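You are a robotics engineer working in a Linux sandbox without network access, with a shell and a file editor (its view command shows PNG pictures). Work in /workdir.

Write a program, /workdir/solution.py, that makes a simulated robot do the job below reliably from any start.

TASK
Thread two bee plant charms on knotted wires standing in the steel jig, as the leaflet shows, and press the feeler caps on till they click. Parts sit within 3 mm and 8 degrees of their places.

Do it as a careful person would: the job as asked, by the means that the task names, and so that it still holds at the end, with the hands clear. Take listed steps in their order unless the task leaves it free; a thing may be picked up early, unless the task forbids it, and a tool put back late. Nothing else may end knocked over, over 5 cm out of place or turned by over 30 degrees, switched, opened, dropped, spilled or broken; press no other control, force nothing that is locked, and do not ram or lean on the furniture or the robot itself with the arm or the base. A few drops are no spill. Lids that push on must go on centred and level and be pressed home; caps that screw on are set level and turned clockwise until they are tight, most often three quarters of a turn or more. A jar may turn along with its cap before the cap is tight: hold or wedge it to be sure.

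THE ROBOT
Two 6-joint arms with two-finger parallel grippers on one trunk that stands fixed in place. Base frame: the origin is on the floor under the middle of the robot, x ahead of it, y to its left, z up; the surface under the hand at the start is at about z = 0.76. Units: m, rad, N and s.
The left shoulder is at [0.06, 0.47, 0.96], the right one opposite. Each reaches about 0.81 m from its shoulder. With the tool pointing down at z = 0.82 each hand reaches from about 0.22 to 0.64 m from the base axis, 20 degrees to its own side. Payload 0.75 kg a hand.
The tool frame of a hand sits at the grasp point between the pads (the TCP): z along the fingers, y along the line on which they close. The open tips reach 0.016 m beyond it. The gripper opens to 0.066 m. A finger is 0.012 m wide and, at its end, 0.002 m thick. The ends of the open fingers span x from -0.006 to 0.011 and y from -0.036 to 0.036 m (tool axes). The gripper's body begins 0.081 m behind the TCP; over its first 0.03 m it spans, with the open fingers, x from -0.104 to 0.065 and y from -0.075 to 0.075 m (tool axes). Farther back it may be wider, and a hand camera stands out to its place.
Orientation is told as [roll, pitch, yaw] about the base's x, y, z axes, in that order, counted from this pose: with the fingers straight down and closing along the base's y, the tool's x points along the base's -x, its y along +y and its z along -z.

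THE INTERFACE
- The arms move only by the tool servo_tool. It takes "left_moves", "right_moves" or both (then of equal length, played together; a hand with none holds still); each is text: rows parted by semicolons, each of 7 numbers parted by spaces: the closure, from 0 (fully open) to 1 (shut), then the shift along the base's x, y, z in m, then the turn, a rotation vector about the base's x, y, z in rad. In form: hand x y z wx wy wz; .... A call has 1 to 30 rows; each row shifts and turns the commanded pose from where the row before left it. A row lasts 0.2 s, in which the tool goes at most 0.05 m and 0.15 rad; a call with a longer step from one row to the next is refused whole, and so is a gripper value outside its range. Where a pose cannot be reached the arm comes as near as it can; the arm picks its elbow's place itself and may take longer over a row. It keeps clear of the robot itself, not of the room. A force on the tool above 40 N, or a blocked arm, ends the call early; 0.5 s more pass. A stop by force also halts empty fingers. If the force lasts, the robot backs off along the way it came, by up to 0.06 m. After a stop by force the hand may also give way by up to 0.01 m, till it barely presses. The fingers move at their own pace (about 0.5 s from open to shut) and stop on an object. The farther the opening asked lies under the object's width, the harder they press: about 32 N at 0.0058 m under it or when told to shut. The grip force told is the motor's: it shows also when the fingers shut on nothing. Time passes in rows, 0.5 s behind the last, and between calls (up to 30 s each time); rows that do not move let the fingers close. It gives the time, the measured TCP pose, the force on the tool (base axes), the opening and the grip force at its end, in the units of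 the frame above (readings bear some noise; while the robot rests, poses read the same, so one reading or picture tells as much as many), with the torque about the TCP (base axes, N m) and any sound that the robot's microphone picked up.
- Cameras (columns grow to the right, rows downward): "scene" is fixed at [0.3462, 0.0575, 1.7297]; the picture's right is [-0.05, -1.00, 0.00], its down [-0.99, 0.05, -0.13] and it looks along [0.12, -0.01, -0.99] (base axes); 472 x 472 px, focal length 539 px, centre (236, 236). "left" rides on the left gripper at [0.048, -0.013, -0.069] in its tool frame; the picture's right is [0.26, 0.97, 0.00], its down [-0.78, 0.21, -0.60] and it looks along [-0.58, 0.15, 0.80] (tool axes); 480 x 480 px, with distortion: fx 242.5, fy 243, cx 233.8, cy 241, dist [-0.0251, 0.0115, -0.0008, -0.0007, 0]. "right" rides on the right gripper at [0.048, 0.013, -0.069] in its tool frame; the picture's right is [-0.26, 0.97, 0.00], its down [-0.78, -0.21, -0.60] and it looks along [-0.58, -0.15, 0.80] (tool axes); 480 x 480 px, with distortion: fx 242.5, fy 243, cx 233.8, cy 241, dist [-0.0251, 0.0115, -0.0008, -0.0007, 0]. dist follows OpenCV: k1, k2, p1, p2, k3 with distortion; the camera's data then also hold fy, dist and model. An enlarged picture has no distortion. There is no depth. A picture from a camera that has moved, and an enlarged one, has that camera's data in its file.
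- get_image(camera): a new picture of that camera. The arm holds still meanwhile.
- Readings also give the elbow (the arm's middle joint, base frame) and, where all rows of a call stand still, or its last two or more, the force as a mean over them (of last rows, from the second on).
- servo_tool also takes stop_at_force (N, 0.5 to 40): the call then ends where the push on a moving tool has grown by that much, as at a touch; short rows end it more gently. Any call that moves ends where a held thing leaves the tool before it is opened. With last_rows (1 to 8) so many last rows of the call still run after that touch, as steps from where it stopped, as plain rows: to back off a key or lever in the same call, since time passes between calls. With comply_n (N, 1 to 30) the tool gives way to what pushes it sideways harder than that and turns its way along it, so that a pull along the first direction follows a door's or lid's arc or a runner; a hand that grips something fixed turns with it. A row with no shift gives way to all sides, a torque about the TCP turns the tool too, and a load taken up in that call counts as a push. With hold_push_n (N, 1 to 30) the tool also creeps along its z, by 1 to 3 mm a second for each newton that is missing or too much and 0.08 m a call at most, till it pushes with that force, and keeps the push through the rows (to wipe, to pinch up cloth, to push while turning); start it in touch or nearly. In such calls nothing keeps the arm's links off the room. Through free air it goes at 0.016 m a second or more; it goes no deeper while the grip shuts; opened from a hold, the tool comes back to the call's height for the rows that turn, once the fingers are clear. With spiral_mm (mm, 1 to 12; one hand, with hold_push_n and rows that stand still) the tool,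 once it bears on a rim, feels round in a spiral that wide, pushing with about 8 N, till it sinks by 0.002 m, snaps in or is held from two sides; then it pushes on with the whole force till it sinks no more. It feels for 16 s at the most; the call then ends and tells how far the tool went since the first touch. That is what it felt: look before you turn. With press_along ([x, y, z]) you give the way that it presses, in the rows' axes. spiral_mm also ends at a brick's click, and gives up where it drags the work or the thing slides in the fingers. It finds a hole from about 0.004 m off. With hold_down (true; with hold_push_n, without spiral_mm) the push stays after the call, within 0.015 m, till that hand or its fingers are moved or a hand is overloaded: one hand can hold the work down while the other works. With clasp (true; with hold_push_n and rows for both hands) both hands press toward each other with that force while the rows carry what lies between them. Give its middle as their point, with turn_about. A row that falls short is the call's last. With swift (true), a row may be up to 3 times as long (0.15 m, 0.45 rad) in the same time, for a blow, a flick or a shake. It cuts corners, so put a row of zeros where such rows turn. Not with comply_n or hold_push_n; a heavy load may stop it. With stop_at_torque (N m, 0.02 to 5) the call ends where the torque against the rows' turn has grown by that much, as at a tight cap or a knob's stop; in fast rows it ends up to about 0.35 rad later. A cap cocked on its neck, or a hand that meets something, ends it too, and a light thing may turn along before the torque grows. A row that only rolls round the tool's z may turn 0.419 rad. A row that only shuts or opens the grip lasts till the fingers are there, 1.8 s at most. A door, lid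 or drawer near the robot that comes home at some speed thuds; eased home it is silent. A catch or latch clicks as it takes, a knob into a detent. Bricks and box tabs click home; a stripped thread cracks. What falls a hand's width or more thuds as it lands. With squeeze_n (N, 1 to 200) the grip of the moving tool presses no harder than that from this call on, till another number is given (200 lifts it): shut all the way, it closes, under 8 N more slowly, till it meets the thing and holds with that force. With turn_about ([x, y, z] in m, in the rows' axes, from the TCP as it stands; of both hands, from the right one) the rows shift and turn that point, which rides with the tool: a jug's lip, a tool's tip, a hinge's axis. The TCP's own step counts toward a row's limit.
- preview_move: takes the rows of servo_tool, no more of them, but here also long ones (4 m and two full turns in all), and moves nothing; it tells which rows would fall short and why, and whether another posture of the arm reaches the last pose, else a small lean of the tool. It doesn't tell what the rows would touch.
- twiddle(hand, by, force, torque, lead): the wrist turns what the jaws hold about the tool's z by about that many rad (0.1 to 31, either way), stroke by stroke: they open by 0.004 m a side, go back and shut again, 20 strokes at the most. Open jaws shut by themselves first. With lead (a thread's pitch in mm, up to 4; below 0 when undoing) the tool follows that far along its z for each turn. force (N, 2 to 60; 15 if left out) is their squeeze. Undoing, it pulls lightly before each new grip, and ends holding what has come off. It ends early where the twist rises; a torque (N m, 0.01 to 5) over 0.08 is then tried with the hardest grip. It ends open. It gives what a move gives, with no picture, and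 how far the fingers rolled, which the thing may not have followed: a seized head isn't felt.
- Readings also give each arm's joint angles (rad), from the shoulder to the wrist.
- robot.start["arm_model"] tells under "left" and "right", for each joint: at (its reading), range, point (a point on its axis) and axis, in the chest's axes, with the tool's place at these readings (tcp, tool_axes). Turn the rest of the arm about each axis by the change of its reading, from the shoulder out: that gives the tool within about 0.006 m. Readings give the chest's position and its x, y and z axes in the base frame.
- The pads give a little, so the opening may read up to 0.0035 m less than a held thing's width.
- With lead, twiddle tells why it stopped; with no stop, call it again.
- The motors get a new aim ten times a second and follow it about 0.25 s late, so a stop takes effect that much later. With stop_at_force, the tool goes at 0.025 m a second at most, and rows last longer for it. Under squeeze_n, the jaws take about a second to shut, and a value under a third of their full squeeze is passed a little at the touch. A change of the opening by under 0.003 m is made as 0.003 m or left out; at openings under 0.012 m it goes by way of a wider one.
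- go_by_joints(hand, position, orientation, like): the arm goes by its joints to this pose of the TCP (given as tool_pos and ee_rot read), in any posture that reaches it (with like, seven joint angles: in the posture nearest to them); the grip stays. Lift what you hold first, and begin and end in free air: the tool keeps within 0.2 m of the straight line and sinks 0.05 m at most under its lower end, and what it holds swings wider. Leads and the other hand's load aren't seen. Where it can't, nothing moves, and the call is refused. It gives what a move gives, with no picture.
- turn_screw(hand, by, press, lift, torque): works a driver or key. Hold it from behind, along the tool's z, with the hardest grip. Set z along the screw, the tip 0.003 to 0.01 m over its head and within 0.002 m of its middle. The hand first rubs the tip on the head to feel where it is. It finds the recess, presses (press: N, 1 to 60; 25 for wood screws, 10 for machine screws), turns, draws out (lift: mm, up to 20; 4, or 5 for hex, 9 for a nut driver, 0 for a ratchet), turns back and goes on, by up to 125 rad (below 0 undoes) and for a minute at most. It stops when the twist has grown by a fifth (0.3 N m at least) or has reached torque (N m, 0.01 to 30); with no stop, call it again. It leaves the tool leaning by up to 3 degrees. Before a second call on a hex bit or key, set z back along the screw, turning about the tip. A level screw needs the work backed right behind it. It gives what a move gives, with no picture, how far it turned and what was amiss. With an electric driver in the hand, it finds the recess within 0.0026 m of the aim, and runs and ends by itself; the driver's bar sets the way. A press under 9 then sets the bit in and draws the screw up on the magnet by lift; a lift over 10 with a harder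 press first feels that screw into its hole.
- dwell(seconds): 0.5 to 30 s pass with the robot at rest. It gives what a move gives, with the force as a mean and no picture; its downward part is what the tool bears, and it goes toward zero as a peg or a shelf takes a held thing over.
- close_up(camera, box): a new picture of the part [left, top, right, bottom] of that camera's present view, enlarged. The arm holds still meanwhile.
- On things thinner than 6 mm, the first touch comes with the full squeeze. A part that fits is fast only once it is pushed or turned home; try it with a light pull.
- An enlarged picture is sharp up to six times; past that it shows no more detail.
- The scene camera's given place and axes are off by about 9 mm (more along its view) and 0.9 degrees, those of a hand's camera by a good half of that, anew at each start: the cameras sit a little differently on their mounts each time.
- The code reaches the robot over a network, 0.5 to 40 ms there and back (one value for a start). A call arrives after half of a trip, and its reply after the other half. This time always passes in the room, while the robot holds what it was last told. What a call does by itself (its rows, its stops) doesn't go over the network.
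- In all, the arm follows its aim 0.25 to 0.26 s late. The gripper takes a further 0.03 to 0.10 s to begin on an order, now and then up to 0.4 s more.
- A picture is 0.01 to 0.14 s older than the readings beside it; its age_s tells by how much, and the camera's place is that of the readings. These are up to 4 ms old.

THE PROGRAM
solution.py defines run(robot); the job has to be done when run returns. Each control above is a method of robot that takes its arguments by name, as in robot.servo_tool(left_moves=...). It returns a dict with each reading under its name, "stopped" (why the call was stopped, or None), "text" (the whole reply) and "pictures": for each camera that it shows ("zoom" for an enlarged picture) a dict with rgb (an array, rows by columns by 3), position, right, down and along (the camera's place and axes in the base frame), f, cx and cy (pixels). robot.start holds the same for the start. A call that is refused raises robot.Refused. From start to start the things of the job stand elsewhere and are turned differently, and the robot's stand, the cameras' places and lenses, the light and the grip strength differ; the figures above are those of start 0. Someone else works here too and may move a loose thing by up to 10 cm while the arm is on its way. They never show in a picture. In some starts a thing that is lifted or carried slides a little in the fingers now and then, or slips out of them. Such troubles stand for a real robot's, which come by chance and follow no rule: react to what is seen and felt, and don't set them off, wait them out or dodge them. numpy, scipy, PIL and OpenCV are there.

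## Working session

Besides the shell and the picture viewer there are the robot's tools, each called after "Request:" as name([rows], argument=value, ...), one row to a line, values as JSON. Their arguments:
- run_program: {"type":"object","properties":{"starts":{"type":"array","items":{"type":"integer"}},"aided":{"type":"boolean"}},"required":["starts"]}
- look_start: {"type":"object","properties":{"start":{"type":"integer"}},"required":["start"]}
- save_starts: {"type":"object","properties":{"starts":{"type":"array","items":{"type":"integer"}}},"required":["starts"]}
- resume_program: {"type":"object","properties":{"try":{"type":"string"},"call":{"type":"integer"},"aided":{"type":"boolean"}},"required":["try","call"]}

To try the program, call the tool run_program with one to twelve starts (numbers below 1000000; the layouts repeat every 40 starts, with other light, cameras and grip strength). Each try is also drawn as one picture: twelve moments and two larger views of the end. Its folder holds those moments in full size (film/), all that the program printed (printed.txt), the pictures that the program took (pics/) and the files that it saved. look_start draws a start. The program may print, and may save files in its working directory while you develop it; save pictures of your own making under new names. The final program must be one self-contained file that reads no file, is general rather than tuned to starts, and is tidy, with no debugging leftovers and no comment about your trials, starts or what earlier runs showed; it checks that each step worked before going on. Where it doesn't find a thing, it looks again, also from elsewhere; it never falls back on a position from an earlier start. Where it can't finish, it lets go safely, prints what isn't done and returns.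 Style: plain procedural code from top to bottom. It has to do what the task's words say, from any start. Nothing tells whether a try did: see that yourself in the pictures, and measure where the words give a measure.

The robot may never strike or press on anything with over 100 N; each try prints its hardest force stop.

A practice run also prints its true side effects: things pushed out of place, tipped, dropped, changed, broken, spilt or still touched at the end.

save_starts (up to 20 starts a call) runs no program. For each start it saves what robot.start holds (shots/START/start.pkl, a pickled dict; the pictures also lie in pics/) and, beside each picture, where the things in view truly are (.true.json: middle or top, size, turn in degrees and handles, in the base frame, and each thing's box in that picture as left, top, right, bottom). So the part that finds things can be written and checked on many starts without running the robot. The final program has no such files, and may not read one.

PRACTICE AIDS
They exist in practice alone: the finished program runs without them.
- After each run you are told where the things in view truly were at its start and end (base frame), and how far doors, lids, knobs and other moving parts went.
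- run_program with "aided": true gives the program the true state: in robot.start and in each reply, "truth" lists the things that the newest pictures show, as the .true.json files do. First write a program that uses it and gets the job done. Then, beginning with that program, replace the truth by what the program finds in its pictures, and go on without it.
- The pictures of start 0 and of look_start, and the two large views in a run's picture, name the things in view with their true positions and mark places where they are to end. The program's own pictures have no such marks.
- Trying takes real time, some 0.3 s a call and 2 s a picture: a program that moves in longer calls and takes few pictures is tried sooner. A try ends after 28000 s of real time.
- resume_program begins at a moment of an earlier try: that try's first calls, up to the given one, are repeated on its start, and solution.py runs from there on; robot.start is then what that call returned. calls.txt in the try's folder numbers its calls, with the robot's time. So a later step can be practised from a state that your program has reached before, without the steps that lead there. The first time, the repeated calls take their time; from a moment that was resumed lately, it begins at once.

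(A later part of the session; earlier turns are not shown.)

Request:
run_program(starts=[0,1,2,4,5,6,7,8,9,11,12,16])

```text
start 0: the program ran to its end; ended at 3221 s after 1779 calls; force stops 0; side effects: none; picture: runs/029_start0/film.png
truly, at the start (base frame, m): knotted twin wire middle [0.548, 0.146, 0.832], turned -90.0 degrees; tail bead middle [0.445, 0.155, 0.78], turned -90.0 degrees; striped body bead middle [0.553, -0.17, 0.771], turned -106.0 degrees; collar bead middle [0.445, 0.205, 0.779], turned -90.0 degrees; eyelet with wings middle [0.421, -0.001, 0.778], turned -169.0 degrees; eyed head bead middle [0.355, 0.081, 0.766], turned -43.0 degrees; knotted twin wire middle [0.548, -0.046, 0.832], turned -90.0 degrees; tail bead middle [0.445, -0.055, 0.78], turned -90.0 degrees; striped body bead middle [0.493, 0.274, 0.771], turned 19.0 degrees; collar bead middle [0.445, -0.105, 0.779], turned -90.0 degrees; eyelet with wings middle [0.59, 0.099, 0.766], turned -70.0 degrees; eyed head bead middle [0.367, 0.092, 0.766], turned 104.0 degrees; feeler cap middle [0.349, 0.015, 0.764], turned 159.0 degrees; feeler cap middle [0.372, -0.019, 0.764], turned -105.0 degrees; threading jig middle [0.505, 0.05, 0.784], turned -90.0 degrees; pin board middle [0.495, 0.05, 0.777], turned -90.0 degrees
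truly, at the end (base frame, m): knotted twin wire middle [0.482, 0.094, 0.834], turned -110.0 degrees; tail bead middle [0.482, 0.094, 0.832], turned -90.0 degrees; striped body bead middle [0.487, 0.025, 0.848], turned -90.0 degrees; collar bead middle [0.481, 0.094, 0.863], turned -83.0 degrees; eyelet with wings middle [0.481, 0.093, 0.874], turned -88.0 degrees; eyed head bead middle [0.487, 0.025, 0.881], turned -85.0 degrees; knotted twin wire middle [0.487, 0.025, 0.834], turned -71.0 degrees; tail bead middle [0.487, 0.025, 0.833], turned -79.0 degrees; striped body bead middle [0.482, 0.094, 0.848], turned 143.0 degrees; collar bead middle [0.487, 0.025, 0.863], turned -114.0 degrees; eyelet with wings middle [0.486, 0.025, 0.874], turned -86.0 degrees; eyed head bead middle [0.481, 0.093, 0.881], turned -86.0 degrees; feeler cap middle [0.481, 0.093, 0.9], turned 93.0 degrees; feeler cap middle [0.486, 0.025, 0.9], turned 95.0 degrees; vise jaw middle [0.329, 0.57, 0.824], slid to 0.01 (shut 0.0, open 0.03); vise crank middle [0.278, 0.57, 0.792], turned to 900.0 degrees (shut 0.0, open 2690.0)
truly, parts that move: vise jaw slides from 0 (shut) to 30 (open) mm: 10 at the start, 10 to 10 on the way, 10 at the end; vise crank turns from 0 (shut) to 2690 (open) degrees: 900 at the start, 900 to 900 on the way, 900 at the end; pliers handle turns from 0 (shut) to 34 (open) degrees: 0 at the start, 0 to 0 on the way, 0 at the end; tool drawer slides from 0 (shut) to 320 (open) mm: 0 at the start, 0 to 0 on the way, 0 at the end
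Both charms are threaded and their caps have clicked on.

start 1: the program crashed; ended at 4005 s after 2084 calls; force stops 0; side effects: bee wings1 is still touched; picture: runs/029_start1/film.png
truly, at the start (base frame, m): knotted twin wire middle [0.548, 0.046, 0.832], turned -90.0 degrees; tail bead middle [0.445, 0.055, 0.78], turned -90.0 degrees; striped body bead middle [0.355, 0.088, 0.771], turned 71.0 degrees; collar bead middle [0.445, 0.105, 0.779], turned -90.0 degrees; eyelet with wings middle [0.4, 0.162, 0.769], turned 57.0 degrees; eyed head bead middle [0.351, -0.035, 0.766], turned 99.0 degrees; knotted twin wire middle [0.548, -0.146, 0.832], turned -90.0 degrees; tail bead middle [0.445, -0.155, 0.78], turned -90.0 degrees; striped body bead middle [0.516, 0.171, 0.771], turned 59.0 degrees; collar bead middle [0.445, -0.205, 0.779], turned -90.0 degrees; eyelet with wings middle [0.379, -0.152, 0.769], turned -9.0 degrees; eyed head bead middle [0.475, 0.118, 0.776], turned 64.0 degrees; feeler cap middle [0.394, -0.084, 0.764], turned -19.0 degrees; feeler cap middle [0.588, 0.085, 0.766], turned -169.0 degrees; threading jig middle [0.505, -0.05, 0.784], turned -90.0 degrees; pin board middle [0.495, -0.05, 0.777], turned -90.0 degrees
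truly, at the end (base frame, m): knotted twin wire middle [0.489, -0.029, 0.834], turned -163.0 degrees; tail bead middle [0.489, -0.029, 0.832], turned -56.0 degrees; striped body bead middle [0.486, -0.097, 0.848], turned 111.0 degrees; collar bead middle [0.488, -0.029, 0.863], turned -93.0 degrees; eyelet with wings middle [0.488, -0.029, 0.874], turned 85.0 degrees; eyed head bead middle [0.351, -0.035, 0.766], turned 99.0 degrees; knotted twin wire middle [0.486, -0.097, 0.834], turned -73.0 degrees; tail bead middle [0.486, -0.097, 0.833], turned -69.0 degrees; striped body bead middle [0.489, -0.029, 0.848], turned -34.0 degrees; collar bead middle [0.486, -0.097, 0.863], turned -3.0 degrees; eyelet with wings middle [0.318, -0.381, 1.013], turned 180.0 degrees; eyed head bead middle [0.471, 0.105, 0.776], turned 59.0 degrees; feeler cap middle [0.376, -0.087, 0.764], turned -18.0 degrees; feeler cap middle [0.595, 0.07, 0.764], turned 151.0 degrees; threading jig middle [0.488, -0.063, 0.784], turned -95.0 degrees; pin board middle [0.475, -0.064, 0.777], turned -95.0 degrees
truly, parts that move: vise jaw slides from 0 (shut) to 30 (open) mm: 10 at the start, 10 to 10 on the way, 10 at the end; vise crank turns from 0 (shut) to 2690 (open) degrees: 900 at the start, 900 to 900 on the way, 900 at the end; tool drawer slides from 0 (shut) to 320 (open) mm: 0 at the start, 0 to 0 on the way, 0 at the end
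ll last):
  File "<frozen runpy>", line 203, in _run_module_as_main
  File "<frozen runpy>", line 88, in _run_code
  File "solution.py", line 2428, in run
    main(robot)
    ~~~~^^^^^^^
  File "solution.py", line 2386, in run
    assemble()
    ~~~~~~~~^^
  File "solution.py", line 2351, in assemble
    if (kind == "wire" and not fetch_hemmed_in()) or not add_part(kind):
                                                         ~~~~~~~~^^^^^^
  File "solution.py", line 2325, in add_part
    if cost > 4 + attempt + 9 * (kind == "wire") or thread(hand, thing, hole, turn):
                                                    ~~~~~~^^^^^^^^^^^^^^^^^^^^^^^^^
  File "solution.py", line 2145, in thread
    find_jig()
    ~~~~~~~~^^
  File "solution.py", line 1332, in find_jig
    while len(views) < 2 and (more := look_from_elsewhere(hand, jig, eyes_of(views), (35, 75), -UP, 150 + reach)):
                                      ~~~~~~~~~~~~~~~~~~~^^^^^^^^^^^^^^^^^^^^^^^^^^^^^^^^^^^^^^^^^^^^^^^^^^^^^^^
  File "solution.py", line 1270, in look_from_elsewhere
    placed = place_camera(hand, marks, span_of(thing) * 0.6, (110, 110 + max(span, 110)), elevations,
                          lambda sides: 4 * np.exp(5 * (np.abs(sides @ covered.T) - 1)).sum(1) - sides @ facing, [thing])
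  File "solution.py", line 804, in place_camera
    return any(travel(hand, joints[choice]) for choice in choices[np.argsort(cost)[:24:6]])
  File "solution.py", line 804, in <genexpr>
    return any(travel(hand, joints[choice]) for choice in choices[np.argsort(cost)[:24:6]])
               ~~~~~~^^^^^^^^^^^^^^^^^^^^^^
  File "solution.py", line 462, in travel
    if corners is None or follow(hand, corners):
                          ~~~~~~^^^^^^^^^^^^^^^
  File "solution.py", line 255, in follow
    done = send_aims(hand, aims[first:first + 24]) and np.abs(arm["joints"] - wanted).max() < 0.06
           ~~~~~~~~~^^^^^^^^^^^^^^^^^^^^^^^^^^^^^^
  File "solution.py", line 231, in send_aims
    return send_rows(hand, ([row / n for row, n in zip(rows, parts) for _ in range(n)] + [np.zeros(6)])[:30])
  File "solution.py", line 221, in send_rows
    note(hand, reply)  #DEV
    ~~~~^^^^^^^^^^^^^
  File "solution.py", line 2409, in note
    if reply["clock"] > CAP: raise RuntimeError("sim clock cap")
                             ^^^^^^^^^^^^^^^^^^^^^^^^^^^^^^^^^^^
RuntimeError: sim clock cap

start 2: the program ran to its end; ended at 3199 s after 1638 calls; force stops 0; side effects: none; picture: runs/029_start2/film.png
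truly, at the start (base frame, m): knotted twin wire middle [0.548, 0.046, 0.832], turned -90.0 degrees; tail bead middle [0.445, 0.055, 0.78], turned -90.0 degrees; striped body bead middle [0.589, -0.18, 0.771], turned 64.0 degrees; collar bead middle [0.445, 0.105, 0.779], turned -90.0 degrees; eyelet with wings middle [0.363, -0.071, 0.769], turned 65.0 degrees; eyed head bead middle [0.35, -0.021, 0.766], turned 126.0 degrees; knotted twin wire middle [0.548, -0.146, 0.832], turned -90.0 degrees; tail bead middle [0.445, -0.155, 0.78], turned -90.0 degrees; striped body bead middle [0.385, 0.134, 0.771], turned 68.0 degrees; collar bead middle [0.445, -0.205, 0.779], turned -90.0 degrees; eyelet with wings middle [0.398, -0.064, 0.764], turned -100.0 degrees; eyed head bead middle [0.392, 0.026, 0.766], turned 145.0 degrees; feeler cap middle [0.378, -0.169, 0.764], turned -67.0 degrees; feeler cap middle [0.372, 0.075, 0.764], turned 50.0 degrees; threading jig middle [0.505, -0.05, 0.784], turned -90.0 degrees; pin board middle [0.495, -0.05, 0.777], turned -90.0 degrees
truly, at the end (base frame, m): knotted twin wire middle [0.516, -0.009, 0.834], turned -154.0 degrees; tail bead middle [0.516, -0.009, 0.832], turned -178.0 degrees; collar bead middle [0.515, -0.009, 0.863], turned 177.0 degrees; eyelet with wings middle [0.515, -0.008, 0.874], turned 91.0 degrees; eyed head bead middle [0.518, -0.08, 0.881], turned -89.0 degrees; tail bead middle [0.518, -0.08, 0.832], turned -89.0 degrees; striped body bead middle [0.515, -0.009, 0.848], turned -16.0 degrees; eyelet with wings middle [0.517, -0.08, 0.874], turned 94.0 degrees; eyed head bead middle [0.515, -0.008, 0.881], turned -84.0 degrees; feeler cap middle [0.517, -0.08, 0.9], turned 94.0 degrees; feeler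 cap middle [0.515, -0.008, 0.9], turned 89.0 degrees; wire bending jig middle [0.53, 0.49, 0.794], turned -80.0 degrees; pair of wings middle [0.636, 0.224, 0.765], turned -87.0 degrees; wing dish middle [0.655, 0.225, 0.771], turned -90.0 degrees; pair of wings middle [0.655, 0.227, 0.765], turned -94.0 degrees
truly, parts that move: vise jaw slides from 0 (shut) to 30 (open) mm: 10 at the start, 10 to 10 on the way, 10 at the end; pliers handle turns from 0 (shut) to 34 (open) degrees: 0 at the start, 0 to 0 on the way, 0 at the end; vise crank turns from 0 (shut) to 2690 (open) degrees: 900 at the start, 900 to 900 on the way, 900 at the end; tool drawer slides from 0 (shut) to 320 (open) mm: 0 at the start, 0 to 0 on the way, 0 at the end
Both charms are threaded and their caps have clicked on.

start 4: the program ran to its end; ended at 3208 s after 1756 calls; force stops 0; side effects: none; picture: runs/029_start4/film.png
truly, at the start (base frame, m): knotted twin wire middle [0.548, 0.146, 0.832], turned -90.0 degrees; tail bead middle [0.445, 0.155, 0.78], turned -90.0 degrees; striped body bead middle [0.42, 0.272, 0.767], turned -5.0 degrees; collar bead middle [0.445, 0.205, 0.779], turned -90.0 degrees; eyelet with wings middle [0.396, 0.047, 0.764], turned 74.0 degrees; eyed head bead middle [0.364, -0.005, 0.766], turned 176.0 degrees; knotted twin wire middle [0.548, -0.046, 0.832], turned -90.0 degrees; tail bead middle [0.445, -0.055, 0.78], turned -90.0 degrees; striped body bead middle [0.503, -0.205, 0.771], turned 179.0 degrees; collar bead middle [0.445, -0.105, 0.779], turned -90.0 degrees; eyelet with wings middle [0.431, -0.176, 0.769], turned -138.0 degrees; eyed head bead middle [0.598, 0.081, 0.766], turned 22.0 degrees; feeler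 cap middle [0.416, -0.021, 0.774], turned -75.0 degrees; feeler cap middle [0.359, 0.154, 0.764], turned 147.0 degrees; threading jig middle [0.505, 0.05, 0.784], turned -90.0 degrees; pin board middle [0.495, 0.05, 0.777], turned -90.0 degrees
truly, at the end (base frame, m): knotted twin wire middle [0.522, 0.006, 0.834], turned -98.0 degrees; tail bead middle [0.526, 0.073, 0.832], turned -126.0 degrees; striped body bead middle [0.526, 0.072, 0.848], turned -59.0 degrees; collar bead middle [0.526, 0.072, 0.863], turned 50.0 degrees; eyelet with wings middle [0.526, 0.071, 0.874], turned -94.0 degrees; eyed head bead middle [0.522, 0.007, 0.881], turned -97.0 degrees; tail bead middle [0.522, 0.006, 0.832], turned -83.0 degrees; striped body bead middle [0.522, 0.007, 0.848], turned 173.0 degrees; collar bead middle [0.522, 0.006, 0.863], turned -82.0 degrees; eyelet with wings middle [0.522, 0.007, 0.874], turned -94.0 degrees; eyed head bead middle [0.525, 0.071, 0.881], turned -97.0 degrees; feeler cap middle [0.525, 0.071, 0.9], turned 84.0 degrees; feeler cap middle [0.522, 0.007, 0.9], turned 86.0 degrees; vise jaw middle [0.329, 0.57, 0.824], slid to 0.01 (shut 0.0, open 0.03); vise crank middle [0.278, 0.57, 0.792], turned to 900.0 degrees (shut 0.0, open 2690.0); pair of wings middle [0.636, 0.324, 0.765], turned -87.0 degrees
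truly, parts that move: vise jaw slides from 0 (shut) to 30 (open) mm: 10 at the start, 10 to 10 on the way, 10 at the end; vise crank turns from 0 (shut) to 2690 (open) degrees: 900 at the start, 900 to 900 on the way, 900 at the end; tool drawer slides from 0 (shut) to 320 (open) mm: 0 at the start, 0 to 0 on the way, 0 at the end; pliers handle turns from 0 (shut) to 23 (open) degrees: 22.6 at the start, 22.6 to 22.6 on the way, 22.6 at the end
Both charms are threaded and their caps have clicked on.

start 5: the program ran to its end; ended at 1966 s after 1075 calls; force stops 0; side effects: none; picture: runs/029_start5/film.png
truly, at the start (base frame, m): knotted twin wire middle [0.548, 0.046, 0.832], turned -90.0 degrees; tail bead middle [0.445, 0.055, 0.78], turned -90.0 degrees; striped body bead middle [0.475, -0.173, 0.781], turned -168.0 degrees; collar bead middle [0.445, 0.105, 0.779], turned -90.0 degrees; eyelet with wings middle [0.563, -0.022, 0.779], turned -70.0 degrees; eyed head bead middle [0.403, 0.186, 0.766], turned 58.0 degrees; knotted twin wire middle [0.548, -0.146, 0.832], turned -90.0 degrees; tail bead middle [0.445, -0.155, 0.78], turned -90.0 degrees; striped body bead middle [0.571, 0.074, 0.781], turned 80.0 degrees; collar bead middle [0.445, -0.205, 0.779], turned -90.0 degrees; eyelet with wings middle [0.439, -0.266, 0.769], turned -171.0 degrees; eyed head bead middle [0.521, -0.214, 0.776], turned 139.0 degrees; feeler cap middle [0.526, 0.162, 0.764], turned -134.0 degrees; feeler cap middle [0.346, -0.025, 0.764], turned -171.0 degrees; threading jig middle [0.505, -0.05, 0.784], turned -90.0 degrees; pin board middle [0.495, -0.05, 0.777], turned -90.0 degrees
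truly, at the end (base frame, m): knotted twin wire middle [0.504, -0.016, 0.834], turned 174.0 degrees; tail bead middle [0.504, -0.016, 0.833], turned -57.0 degrees; striped body bead middle [0.503, -0.085, 0.848], turned -162.0 degrees; collar bead middle [0.504, -0.017, 0.863], turned 150.0 degrees; eyelet with wings middle [0.551, -0.023, 0.774], turned -70.0 degrees; eyed head bead middle [0.403, 0.186, 0.766], turned 58.0 degrees; knotted twin wire middle [0.503, -0.085, 0.834], turned -68.0 degrees; tail bead middle [0.503, -0.085, 0.833], turned -90.0 degrees; striped body bead middle [0.504, -0.017, 0.848], turned 91.0 degrees; collar bead middle [0.502, -0.085, 0.863], turned -69.0 degrees; eyelet with wings middle [0.502, -0.085, 0.874], turned -90.0 degrees; eyed head bead middle [0.521, -0.214, 0.776], turned 139.0 degrees; feeler cap middle [0.526, 0.162, 0.764], turned -134.0 degrees; feeler cap middle [0.346, -0.025, 0.764], turned -171.0 degrees; vise jaw middle [0.329, 0.47, 0.824], slid to 0.01 (shut 0.0, open 0.03); vise crank middle [0.278, 0.47, 0.792], turned to 900.0 degrees (shut 0.0, open 2690.0)
truly, parts that move: vise jaw slides from 0 (shut) to 30 (open) mm: 10 at the start, 10 to 10 on the way, 10 at the end; vise crank turns from 0 (shut) to 2690 (open) degrees: 900 at the start, 900 to 900 on the way, 900 at the end; tool drawer slides from 0 (shut) to 320 (open) mm: 0 at the start, 0 to 0 on the way, 0 at the end
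Not done: 1 of 2 are in place: pair of wings; 0 of 2 are in place: head bead; 0 of 2 are in place: feeler cap

start 6: the program ran to its end; ended at 3292 s after 1789 calls; force stops 0; side effects: none; picture: runs/029_start6/film.png
truly, at the start (base frame, m): knotted twin wire middle [0.548, 0.046, 0.832], turned -90.0 degrees; tail bead middle [0.445, 0.055, 0.78], turned -90.0 degrees; striped body bead middle [0.384, -0.235, 0.771], turned 18.0 degrees; collar bead middle [0.445, 0.105, 0.779], turned -90.0 degrees; eyelet with wings middle [0.591, 0.084, 0.764], turned -87.0 degrees; eyed head bead middle [0.44, -0.098, 0.776], turned 66.0 degrees; knotted twin wire middle [0.548, -0.146, 0.832], turned -90.0 degrees; tail bead middle [0.445, -0.155, 0.78], turned -90.0 degrees; striped body bead middle [0.411, -0.188, 0.78], turned 70.0 degrees; collar bead middle [0.445, -0.205, 0.779], turned -90.0 degrees; eyelet with wings middle [0.4, -0.025, 0.765], turned -76.0 degrees; eyed head bead middle [0.364, -0.053, 0.766], turned 142.0 degrees; feeler cap middle [0.569, 0.185, 0.764], turned 144.0 degrees; feeler cap middle [0.571, -0.098, 0.774], turned -142.0 degrees; threading jig middle [0.505, -0.05, 0.784], turned -90.0 degrees; pin board middle [0.495, -0.05, 0.777], turned -90.0 degrees
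truly, at the end (base frame, m): knotted twin wire middle [0.506, -0.018, 0.834], turned -152.0 degrees; tail bead middle [0.505, -0.018, 0.833], turned -131.0 degrees; striped body bead middle [0.504, -0.089, 0.848], turned 175.0 degrees; collar bead middle [0.506, -0.019, 0.863], turned -143.0 degrees; eyelet with wings middle [0.506, -0.019, 0.874], turned -91.0 degrees; eyed head bead middle [0.506, -0.018, 0.881], turned -94.0 degrees; striped body bead middle [0.506, -0.018, 0.848], turned 69.0 degrees; eyelet with wings middle [0.504, -0.089, 0.874], turned 89.0 degrees; eyed head bead middle [0.505, -0.089, 0.881], turned -91.0 degrees; feeler cap middle [0.507, -0.019, 0.9], turned 90.0 degrees; feeler cap middle [0.505, -0.09, 0.9], turned 88.0 degrees; vise jaw middle [0.329, 0.47, 0.824], slid to 0.01 (shut 0.0, open 0.03); vise crank middle [0.278, 0.47, 0.792], turned to 900.0 degrees (shut 0.0, open 2690.0); pair of wings middle [0.636, 0.224, 0.765], turned -87.0 degrees; wing dish middle [0.655, 0.225, 0.771], turned -90.0 degrees; pair of wings middle [0.655, 0.227, 0.765], turned -94.0 degrees
truly, parts that move: vise jaw slides from 0 (shut) to 30 (open) mm: 10 at the start, 10 to 10 on the way, 10 at the end; vise crank turns from 0 (shut) to 2690 (open) degrees: 900 at the start, 900 to 900 on the way, 900 at the end; pliers handle turns from 0 (shut) to 34 (open) degrees: 0 at the start, 0 to 0 on the way, 0 at the end; punch lever turns from 0 (shut) to 24 (open) degrees: -0 at the start, -0 to -0 on the way, -0 at the end; tool drawer slides from 0 (shut) to 320 (open) mm: 0 at the start, 0 to 0 on the way, 0 at the end
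Both charms are threaded and their caps have clicked on.

start 7: the program ran to its end; ended at 3290 s after 1823 calls; force stops 0; side effects: none; picture: runs/029_start7/film.png
truly, at the start (base frame, m): knotted twin wire middle [0.548, 0.146, 0.832], turned -90.0 degrees; tail bead middle [0.445, 0.155, 0.78], turned -90.0 degrees; striped body bead middle [0.384, 0.166, 0.771], turned 18.0 degrees; collar bead middle [0.445, 0.205, 0.779], turned -90.0 degrees; eyelet with wings middle [0.367, 0.256, 0.769], turned 53.0 degrees; eyed head bead middle [0.358, 0.022, 0.766], turned 98.0 degrees; knotted twin wire middle [0.548, -0.046, 0.832], turned -90.0 degrees; tail bead middle [0.445, -0.055, 0.78], turned -90.0 degrees; striped body bead middle [0.56, 0.082, 0.781], turned 64.0 degrees; collar bead middle [0.445, -0.105, 0.779], turned -90.0 degrees; eyelet with wings middle [0.591, -0.109, 0.766], turned -49.0 degrees; eyed head bead middle [0.39, 0.102, 0.766], turned -56.0 degrees; feeler cap middle [0.404, -0.036, 0.767], turned 38.0 degrees; feeler cap middle [0.358, 0.063, 0.764], turned 147.0 degrees; threading jig middle [0.505, 0.05, 0.784], turned -90.0 degrees; pin board middle [0.495, 0.05, 0.777], turned -90.0 degrees
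truly, at the end (base frame, m): tail bead middle [0.521, 0.077, 0.832], turned -72.0 degrees; striped body bead middle [0.521, 0.077, 0.848], turned 18.0 degrees; collar bead middle [0.521, 0.076, 0.863], turned -100.0 degrees; eyelet with wings middle [0.522, 0.076, 0.874], turned 87.0 degrees; eyed head bead middle [0.515, 0.009, 0.881], turned -94.0 degrees; knotted twin wire middle [0.517, 0.008, 0.834], turned -69.0 degrees; collar bead middle [0.516, 0.008, 0.863], turned -68.0 degrees; eyelet with wings middle [0.516, 0.008, 0.874], turned -93.0 degrees; eyed head bead middle [0.521, 0.076, 0.881], turned -88.0 degrees; feeler cap middle [0.515, 0.009, 0.9], turned -92.0 degrees; feeler cap middle [0.521, 0.076, 0.9], turned 86.0 degrees; vise jaw middle [0.329, 0.57, 0.824], slid to 0.01 (shut 0.0, open 0.03); vise crank middle [0.278, 0.57, 0.792], turned to 900.0 degrees (shut 0.0, open 2690.0); wire bending jig middle [0.53, 0.59, 0.794], turned -80.0 degrees; pair of wings middle [0.636, 0.324, 0.765], turned -87.0 degrees; wing dish middle [0.655, 0.325, 0.771], turned -90.0 degrees
truly, parts that move: vise jaw slides from 0 (shut) to 30 (open) mm: 10 at the start, 10 to 10 on the way, 10 at the end; vise crank turns from 0 (shut) to 2690 (open) degrees: 900 at the start, 900 to 900 on the way, 900 at the end; pliers handle turns from 0 (shut) to 34 (open) degrees: 0 at the start, 0 to 0 on the way, 0 at the end
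Both charms are threaded and their caps have clicked on.

start 8: the program ran to its end; ended at 3119 s after 1662 calls; force stops 0; side effects: none; picture: runs/029_start8/film.png
truly, at the start (base frame, m): knotted twin wire middle [0.548, 0.046, 0.832], turned -90.0 degrees; tail bead middle [0.445, 0.055, 0.78], turned -90.0 degrees; striped body bead middle [0.593, 0.014, 0.767], turned 70.0 degrees; collar bead middle [0.445, 0.105, 0.779], turned -90.0 degrees; eyelet with wings middle [0.416, 0.182, 0.769], turned -46.0 degrees; eyed head bead middle [0.38, 0.11, 0.766], turned 65.0 degrees; knotted twin wire middle [0.548, -0.146, 0.832], turned -90.0 degrees; tail bead middle [0.445, -0.155, 0.78], turned -90.0 degrees; striped body bead middle [0.479, -0.195, 0.781], turned 132.0 degrees; collar bead middle [0.445, -0.205, 0.779], turned -90.0 degrees; eyelet with wings middle [0.426, -0.04, 0.779], turned -155.0 degrees; eyed head bead middle [0.347, -0.132, 0.766], turned 80.0 degrees; feeler cap middle [0.354, 0.061, 0.764], turned 153.0 degrees; feeler cap middle [0.376, -0.09, 0.764], turned 80.0 degrees; threading jig middle [0.505, -0.05, 0.784], turned -90.0 degrees; pin board middle [0.495, -0.05, 0.777], turned -90.0 degrees
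truly, at the end (base frame, m): knotted twin wire middle [0.491, -0.093, 0.834], turned -147.0 degrees; tail bead middle [0.495, -0.022, 0.833], turned -171.0 degrees; striped body bead middle [0.496, -0.022, 0.848], turned 25.0 degrees; collar bead middle [0.496, -0.022, 0.863], turned 164.0 degrees; eyelet with wings middle [0.492, -0.094, 0.874], turned 87.0 degrees; eyed head bead middle [0.497, -0.022, 0.881], turned -91.0 degrees; knotted twin wire middle [0.495, -0.022, 0.834], turned -87.0 degrees; striped body bead middle [0.492, -0.093, 0.848], turned 122.0 degrees; eyelet with wings middle [0.497, -0.022, 0.874], turned -93.0 degrees; eyed head bead middle [0.492, -0.094, 0.881], turned -93.0 degrees; feeler cap middle [0.497, -0.022, 0.9], turned 86.0 degrees; feeler cap middle [0.492, -0.094, 0.9], turned -92.0 degrees; vise jaw middle [0.329, 0.47, 0.824], slid to 0.01 (shut 0.0, open 0.03); vise crank middle [0.278, 0.47, 0.792], turned to 900.0 degrees (shut 0.0, open 2690.0); wire bending jig middle [0.53, 0.49, 0.794], turned -80.0 degrees; pair of wings middle [0.636, 0.224, 0.765], turned -87.0 degrees
truly, parts that move: vise jaw slides from 0 (shut) to 30 (open) mm: 10 at the start, 10 to 10 on the way, 10 at the end; vise crank turns from 0 (shut) to 2690 (open) degrees: 900 at the start, 900 to 900 on the way, 900 at the end; tool drawer slides from 0 (shut) to 320 (open) mm: 0 at the start, 0 to 0 on the way, 0 at the end; pliers handle turns from 0 (shut) to 23 (open) degrees: 22.6 at the start, 22.6 to 22.6 on the way, 22.6 at the end
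Both charms are threaded and their caps have clicked on.

start 9: the program crashed; ended at 4001 s after 2327 calls; force stops 0; side effects: bee cap1 is still touched; picture: runs/029_start9/film.png
truly, at the start (base frame, m): knotted twin wire middle [0.548, 0.146, 0.832], turned -90.0 degrees; tail bead middle [0.445, 0.155, 0.78], turned -90.0 degrees; striped body bead middle [0.356, 0.057, 0.771], turned 178.0 degrees; collar bead middle [0.445, 0.205, 0.779], turned -90.0 degrees; eyelet with wings middle [0.495, 0.242, 0.774], turned -98.0 degrees; eyed head bead middle [0.563, 0.036, 0.776], turned 29.0 degrees; knotted twin wire middle [0.548, -0.046, 0.832], turned -90.0 degrees; tail bead middle [0.445, -0.055, 0.78], turned -90.0 degrees; striped body bead middle [0.564, -0.162, 0.771], turned 100.0 degrees; collar bead middle [0.445, -0.105, 0.779], turned -90.0 degrees; eyelet with wings middle [0.561, 0.219, 0.774], turned -40.0 degrees; eyed head bead middle [0.462, -0.196, 0.766], turned -151.0 degrees; feeler cap middle [0.365, -0.076, 0.764], turned -59.0 degrees; feeler cap middle [0.59, -0.104, 0.767], turned -5.0 degrees; threading jig middle [0.505, 0.05, 0.784], turned -90.0 degrees; pin board middle [0.495, 0.05, 0.777], turned -90.0 degrees
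truly, at the end (base frame, m): knotted twin wire middle [0.483, 0.097, 0.834], turned -109.0 degrees; tail bead middle [0.483, 0.097, 0.833], turned -50.0 degrees; striped body bead middle [0.486, 0.028, 0.848], turned -164.0 degrees; collar bead middle [0.483, 0.096, 0.863], turned -60.0 degrees; eyelet with wings middle [0.485, 0.028, 0.874], turned 95.0 degrees; eyed head bead middle [0.483, 0.095, 0.881], turned -85.0 degrees; tail bead middle [0.486, 0.028, 0.832], turned -51.0 degrees; striped body bead middle [0.483, 0.096, 0.848], turned 66.0 degrees; collar bead middle [0.485, 0.028, 0.863], turned -58.0 degrees; eyelet with wings middle [0.483, 0.095, 0.874], turned -85.0 degrees; feeler cap middle [0.484, 0.029, 0.9], turned 98.0 degrees; feeler cap middle [0.49, 0.101, 0.934], turned 95.0 degrees; threading jig middle [0.485, 0.063, 0.784], turned -86.0 degrees; pin board middle [0.473, 0.063, 0.777], turned -86.0 degrees; pair of wings middle [0.636, 0.324, 0.765], turned -87.0 degrees; wing dish middle [0.655, 0.325, 0.771], turned -90.0 degrees
truly, parts that move: vise jaw slides from 0 (shut) to 30 (open) mm: 10 at the start, 10 to 10 on the way, 10 at the end; pliers handle turns from 0 (shut) to 34 (open) degrees: 0 at the start, 0 to 0 on the way, 0 at the end; tool drawer slides from 0 (shut) to 320 (open) mm: 0 at the start, 0 to 0 on the way, 0 at the end
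Traceback (most recent call last):
  File "solution.py", line 2428, in run
    main(robot)
    ~~~~^^^^^^^
  File "solution.py", line 2386, in run
    assemble()
    ~~~~~~~~^^
  File "solution.py", line 2351, in assemble
    if (kind == "wire" and not fetch_hemmed_in()) or not add_part(kind):
                                                         ~~~~~~~~^^^^^^
  File "solution.py", line 2325, in add_part
    if cost > 4 + attempt + 9 * (kind == "wire") or thread(hand, thing, hole, turn):
                                                    ~~~~~~^^^^^^^^^^^^^^^^^^^^^^^^^
  File "solution.py", line 2139, in thread
    if any(watch(hand, thing, hole, turn) and enter(hand, thing, hole, turn) for _ in range(2) if ARM[hand]["held"]):
       ~~~^^^^^^^^^^^^^^^^^^^^^^^^^^^^^^^^^^^^^^^^^^^^^^^^^^^^^^^^^^^^^^^^^^^^^^^^^^^^^^^^^^^^^^^^^^^^^^^^^^^^^^^^^^
  File "solution.py", line 2139, in <genexpr>
    if any(watch(hand, thing, hole, turn) and enter(hand, thing, hole, turn) for _ in range(2) if ARM[hand]["held"]):
                                              ~~~~~^^^^^^^^^^^^^^^^^^^^^^^^^
  File "solution.py", line 2098, in enter
    move_off(hand, (18 - height) * UP, max(6 - height, 3))
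    ~~~~~~~~^^^^^^^^^^^^^^^^^^^^^^^^^^^^^^^^^^^^^^^^^^^^^^
  File "solution.py", line 1644, in move_off
    straight(hand, shift(way) @ start)
    ~~~~~~~~^^^^^^^^^^^^^^^^^^^^^^^^^^
  File "solution.py", line 496, in straight
    return len(corners) > 0 and follow(hand, corners, pace) and len(corners) == count
                                ~~~~~~^^^^^^^^^^^^^^^^^^^^^
  File "solution.py", line 255, in follow
    done = send_aims(hand, aims[first:first + 24]) and np.abs(arm["joints"] - wanted).max() < 0.06
           ~~~~~~~~~^^^^^^^^^^^^^^^^^^^^^^^^^^^^^^
  File "solution.py", line 231, in send_aims
    return send_rows(hand, ([row / n for row, n in zip(rows, parts) for _ in range(n)] + [np.zeros(6)])[:30])
  File "solution.py", line 221, in send_rows
    note(hand, reply)  #DEV
    ~~~~^^^^^^^^^^^^^
  File "solution.py", line 2409, in note
    if reply["clock"] > CAP: raise RuntimeError("sim clock cap")
                             ^^^^^^^^^^^^^^^^^^^^^^^^^^^^^^^^^^^
RuntimeError: sim clock cap

start 11: the program ran to its end; ended at 3752 s after 2065 calls; force stops 0; side effects: none; picture: runs/029_start11/film.png
truly, at the start (base frame, m): knotted twin wire middle [0.548, 0.146, 0.832], turned -90.0 degrees; tail bead middle [0.445, 0.155, 0.78], turned -90.0 degrees; striped body bead middle [0.534, 0.24, 0.781], turned 106.0 degrees; collar bead middle [0.445, 0.205, 0.779], turned -90.0 degrees; eyelet with wings middle [0.419, 0.141, 0.779], turned -95.0 degrees; eyed head bead middle [0.62, -0.159, 0.766], turned -131.0 degrees; knotted twin wire middle [0.548, -0.046, 0.832], turned -90.0 degrees; tail bead middle [0.445, -0.055, 0.78], turned -90.0 degrees; striped body bead middle [0.591, 0.186, 0.767], turned -97.0 degrees; collar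 bead middle [0.445, -0.105, 0.779], turned -90.0 degrees; eyelet with wings middle [0.571, 0.027, 0.778], turned -109.0 degrees; eyed head bead middle [0.52, -0.178, 0.766], turned -84.0 degrees; feeler cap middle [0.405, -0.015, 0.767], turned 47.0 degrees; feeler cap middle [0.418, -0.188, 0.764], turned -108.0 degrees; threading jig middle [0.505, 0.05, 0.784], turned -90.0 degrees; pin board middle [0.495, 0.05, 0.777], turned -90.0 degrees
truly, at the end (base frame, m): knotted twin wire middle [0.504, 0.086, 0.834], turned -106.0 degrees; tail bead middle [0.504, 0.014, 0.832], turned -75.0 degrees; striped body bead middle [0.503, 0.086, 0.848], turned 95.0 degrees; collar bead middle [0.503, 0.086, 0.863], turned -85.0 degrees; eyelet with wings middle [0.503, 0.087, 0.874], turned -87.0 degrees; eyed head bead middle [0.503, 0.012, 0.881], turned -92.0 degrees; striped body bead middle [0.504, 0.013, 0.848], turned 15.0 degrees; eyelet with wings middle [0.503, 0.012, 0.874], turned -91.0 degrees; eyed head bead middle [0.503, 0.087, 0.881], turned -87.0 degrees; feeler cap middle [0.502, 0.087, 0.9], turned 77.0 degrees; feeler cap middle [0.503, 0.012, 0.9], turned 90.0 degrees; vise jaw middle [0.329, 0.57, 0.824], slid to 0.01 (shut 0.0, open 0.03); vise crank middle [0.278, 0.57, 0.792], turned to 900.0 degrees (shut 0.0, open 2690.0); wire bending jig middle [0.53, 0.59, 0.794], turned -80.0 degrees; pair of wings middle [0.636, 0.324, 0.765], turned -87.0 degrees; wing dish middle [0.655, 0.325, 0.771], turned -90.0 degrees
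truly, parts that move: vise jaw slides from 0 (shut) to 30 (open) mm: 10 at the start, 10 to 10 on the way, 10 at the end; vise crank turns from 0 (shut) to 2690 (open) degrees: 900 at the start, 900 to 900 on the way, 900 at the end; pliers handle turns from 0 (shut) to 34 (open) degrees: 0 at the start, 0 to 0 on the way, 0 at the end; pliers handle turns from 0 (shut) to 23 (open) degrees: 22.6 at the start, 22.6 to 22.6 on the way, 22.6 at the end; tool drawer slides from 0 (shut) to 320 (open) mm: 0 at the start, 0 to 0 on the way, 0 at the end
Both charms are threaded and their caps have clicked on.

start 12: the program ran to its end; ended at 2876 s after 1629 calls; force stops 0; side effects: none; picture: runs/029_start12/film.png
truly, at the start (base frame, m): knotted twin wire middle [0.548, 0.046, 0.832], turned -90.0 degrees; tail bead middle [0.445, 0.055, 0.78], turned -90.0 degrees; striped body bead middle [0.561, 0.094, 0.781], turned 120.0 degrees; collar bead middle [0.445, 0.105, 0.779], turned -90.0 degrees; eyelet with wings middle [0.572, -0.024, 0.778], turned 143.0 degrees; eyed head bead middle [0.421, -0.039, 0.776], turned 9.0 degrees; knotted twin wire middle [0.548, -0.146, 0.832], turned -90.0 degrees; tail bead middle [0.445, -0.155, 0.78], turned -90.0 degrees; striped body bead middle [0.515, 0.121, 0.781], turned 36.0 degrees; collar bead middle [0.445, -0.205, 0.779], turned -90.0 degrees; eyelet with wings middle [0.486, -0.28, 0.764], turned -130.0 degrees; eyed head bead middle [0.375, -0.108, 0.766], turned -145.0 degrees; feeler cap middle [0.401, 0.157, 0.764], turned -168.0 degrees; feeler cap middle [0.425, -0.288, 0.764], turned 70.0 degrees; threading jig middle [0.505, -0.05, 0.784], turned -90.0 degrees; pin board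 middle [0.495, -0.05, 0.777], turned -90.0 degrees
truly, at the end (base frame, m): knotted twin wire middle [0.488, -0.026, 0.834], turned -161.0 degrees; tail bead middle [0.489, -0.026, 0.833], turned -63.0 degrees; striped body bead middle [0.488, -0.026, 0.848], turned 19.0 degrees; collar bead middle [0.488, -0.026, 0.863], turned -166.0 degrees; eyelet with wings middle [0.484, -0.096, 0.874], turned 86.0 degrees; eyed head bead middle [0.487, -0.026, 0.881], turned -89.0 degrees; tail bead middle [0.484, -0.096, 0.833], turned -147.0 degrees; striped body bead middle [0.484, -0.096, 0.848], turned 9.0 degrees; eyelet with wings middle [0.487, -0.027, 0.874], turned -95.0 degrees; eyed head bead middle [0.484, -0.097, 0.881], turned -95.0 degrees; feeler cap middle [0.487, -0.027, 0.9], turned 84.0 degrees; feeler cap middle [0.484, -0.096, 0.9], turned 89.0 degrees; vise jaw middle [0.329, 0.47, 0.824], slid to 0.01 (shut 0.0, open 0.03); vise crank middle [0.278, 0.47, 0.792], turned to 900.0 degrees (shut 0.0, open 2690.0); pair of wings middle [0.636, 0.224, 0.765], turned -87.0 degrees; threading jig middle [0.487, -0.06, 0.784], turned -94.0 degrees
truly, parts that move: vise jaw slides from 0 (shut) to 30 (open) mm: 10 at the start, 10 to 10 on the way, 10 at the end; vise crank turns from 0 (shut) to 2690 (open) degrees: 900 at the start, 900 to 900 on the way, 900 at the end; tool drawer slides from 0 (shut) to 320 (open) mm: 0 at the start, 0 to 0 on the way, 0 at the end
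Both charms are threaded and their caps have clicked on.

start 16: the program ran to its end; ended at 3394 s after 1968 calls; force stops 0; side effects: none; picture: runs/029_start16/film.png
truly, at the start (base frame, m): knotted twin wire middle [0.548, 0.046, 0.832], turned -90.0 degrees; tail bead middle [0.445, 0.055, 0.78], turned -90.0 degrees; striped body bead middle [0.384, 0.142, 0.771], turned 160.0 degrees; collar bead middle [0.445, 0.105, 0.779], turned -90.0 degrees; eyelet with wings middle [0.369, -0.091, 0.769], turned -109.0 degrees; eyed head bead middle [0.349, -0.214, 0.766], turned 147.0 degrees; knotted twin wire middle [0.548, -0.146, 0.832], turned -90.0 degrees; tail bead middle [0.445, -0.155, 0.78], turned -90.0 degrees; striped body bead middle [0.383, 0.1, 0.771], turned -10.0 degrees; collar bead middle [0.445, -0.205, 0.779], turned -90.0 degrees; eyelet with wings middle [0.591, -0.088, 0.765], turned -77.0 degrees; eyed head bead middle [0.45, -0.04, 0.776], turned 124.0 degrees; feeler cap middle [0.574, 0.169, 0.764], turned -45.0 degrees; feeler cap middle [0.381, 0.055, 0.764], turned -158.0 degrees; threading jig middle [0.505, -0.05, 0.784], turned -90.0 degrees; pin board middle [0.495, -0.05, 0.777], turned -90.0 degrees
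truly, at the end (base frame, m): knotted twin wire middle [0.486, -0.028, 0.834], turned -139.0 degrees; tail bead middle [0.486, -0.029, 0.832], turned -64.0 degrees; striped body bead middle [0.481, -0.095, 0.848], turned 125.0 degrees; collar bead middle [0.485, -0.029, 0.863], turned -122.0 degrees; eyelet with wings middle [0.481, -0.095, 0.874], turned -94.0 degrees; eyed head bead middle [0.399, -0.287, 0.766], turned -172.0 degrees; knotted twin wire middle [0.481, -0.096, 0.834], turned -94.0 degrees; tail bead middle [0.48, -0.096, 0.833], turned -158.0 degrees; striped body bead middle [0.485, -0.028, 0.848], turned -49.0 degrees; eyelet with wings middle [0.645, -0.045, 0.764], turned -21.0 degrees; eyed head bead middle [0.429, -0.048, 0.776], turned 120.0 degrees; feeler cap middle [0.574, 0.169, 0.764], turned -45.0 degrees; feeler cap middle [0.381, 0.055, 0.764], turned -158.0 degrees; vise jaw middle [0.329, 0.47, 0.824], slid to 0.01 (shut 0.0, open 0.03); vise crank middle [0.278, 0.47, 0.792], turned to 900.0 degrees (shut 0.0, open 2690.0); wire bending jig middle [0.53, 0.49, 0.794], turned -80.0 degrees
truly, parts that move: vise jaw slides from 0 (shut) to 30 (open) mm: 10 at the start, 10 to 10 on the way, 10 at the end; vise crank turns from 0 (shut) to 2690 (open) degrees: 900 at the start, 900 to 900 on the way, 900 at the end; pliers handle turns from 0 (shut) to 34 (open) degrees: 0 at the start, 0 to 0 on the way, 0 at the end; tool drawer slides from 0 (shut) to 320 (open) mm: 0 at the start, 0 to 0 on the way, 0 at the end
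Not done: 1 of 2 are in place: pair of wings; 0 of 2 are in place: head bead; 0 of 2 are in place: feeler cap
```

```bash
cd /workdir; cp -r src dev/src_029; for s in 0 1 2 4 5 6 7 8 9 11 12 16; do echo "== $s: $(grep '=====' runs/029_start$s/log.txt | awk '{printf "%s:%d ", $4, $1}')"; grep -c "reseat" runs/029_start$s/log.txt; grep "END \(wings\|head\|cap\)" runs/029_start$s/log.txt | awk '{printf "%s %s; ", $4, $(NF-2)}'; echo; done
```

```text
== 0: wire:371 wire:835 tail:1067 tail:1217 body:1325 body:1452 collar:1862 collar:2003 wings:2130 wings:2262 head:2539 head:2746 cap:2872 cap:3015 
1
wings 178.2; head -1.0; cap -0.8; wings 0.1; head 1.1; cap -178.6; 
== 1: wire:244 wire:1027 tail:1988 tail:2163 body:2338 body:2514 collar:2670 collar:2856 wings:2971 wings:3105 
0

== 2: wire:431 wire:900 tail:1067 tail:1249 body:1372 body:1500 collar:1635 collar:1766 wings:1870 wings:2021 head:2167 head:2303 cap:2600 cap:2739 
2
wings -1.9; head 2.8; cap 176.7; wings -178.7; head -1.2; cap -179.0; 
== 4: wire:254 wire:440 tail:665 tail:802 body:930 body:1081 collar:1192 collar:1343 wings:1460 wings:1577 head:1719 head:1857 cap:2260 cap:2389 
0
wings -0.6; head -2.9; cap -2.1; wings 0.5; head -2.4; cap 179.9; 
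== 5: wire:221 wire:473 tail:614 tail:814 body:935 body:1101 collar:1224 collar:1389 wings:1494 wings:1628 
0
wings -0.2; 
== 6: wire:308 wire:1108 tail:1333 tail:1469 body:1583 body:1716 collar:1832 collar:1995 wings:2102 wings:2244 head:2432 head:2562 cap:2824 cap:2942 
0
wings 1.1; head -2.5; cap 2.0; wings 179.9; head 0.5; cap -0.2; 
== 7: wire:232 wire:1122 tail:1360 tail:1516 body:1628 body:1740 collar:1863 collar:2020 wings:2148 wings:2262 head:2580 head:2695 cap:2835 cap:3097 
0
wings 179.2; head 3.7; cap 178.9; wings -0.7; head -1.7; cap 179.7; 
== 8: wire:247 wire:731 tail:935 tail:1089 body:1200 body:1320 collar:1440 collar:1595 wings:1732 wings:1855 head:2082 head:2623 cap:2752 cap:2906 
0
wings 179.3; head 1.6; cap 178.7; wings -0.2; head -0.6; cap -179.0; 
== 9: wire:420 wire:942 tail:1180 tail:1340 body:1456 body:1591 collar:1740 collar:1883 wings:1983 wings:2993 head:3144 head:3648 cap:3762 cap:3902 
0

== 11: wire:243 wire:727 tail:875 tail:1038 body:1158 body:1266 collar:1403 collar:1568 wings:1685 wings:1803 head:2198 head:2323 cap:2599 cap:2855 
9
wings -178.4; head 3.2; cap 173.8; wings -1.1; head -3.0; cap 179.6; 
== 12: wire:252 wire:910 tail:1061 tail:1208 body:1335 body:1485 collar:1625 collar:1786 wings:1922 wings:2050 head:2278 head:2410 cap:2566 cap:2682 
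0
wings 179.8; head 6.1; cap 179.0; wings 179.9; head -0.8; cap 3.7; 
== 16: wire:402 wire:1119 tail:1607 tail:1782 body:1896 body:2015 collar:2150 collar:2292 wings:2398 wings:2702 
0
wings 0.7; 
```

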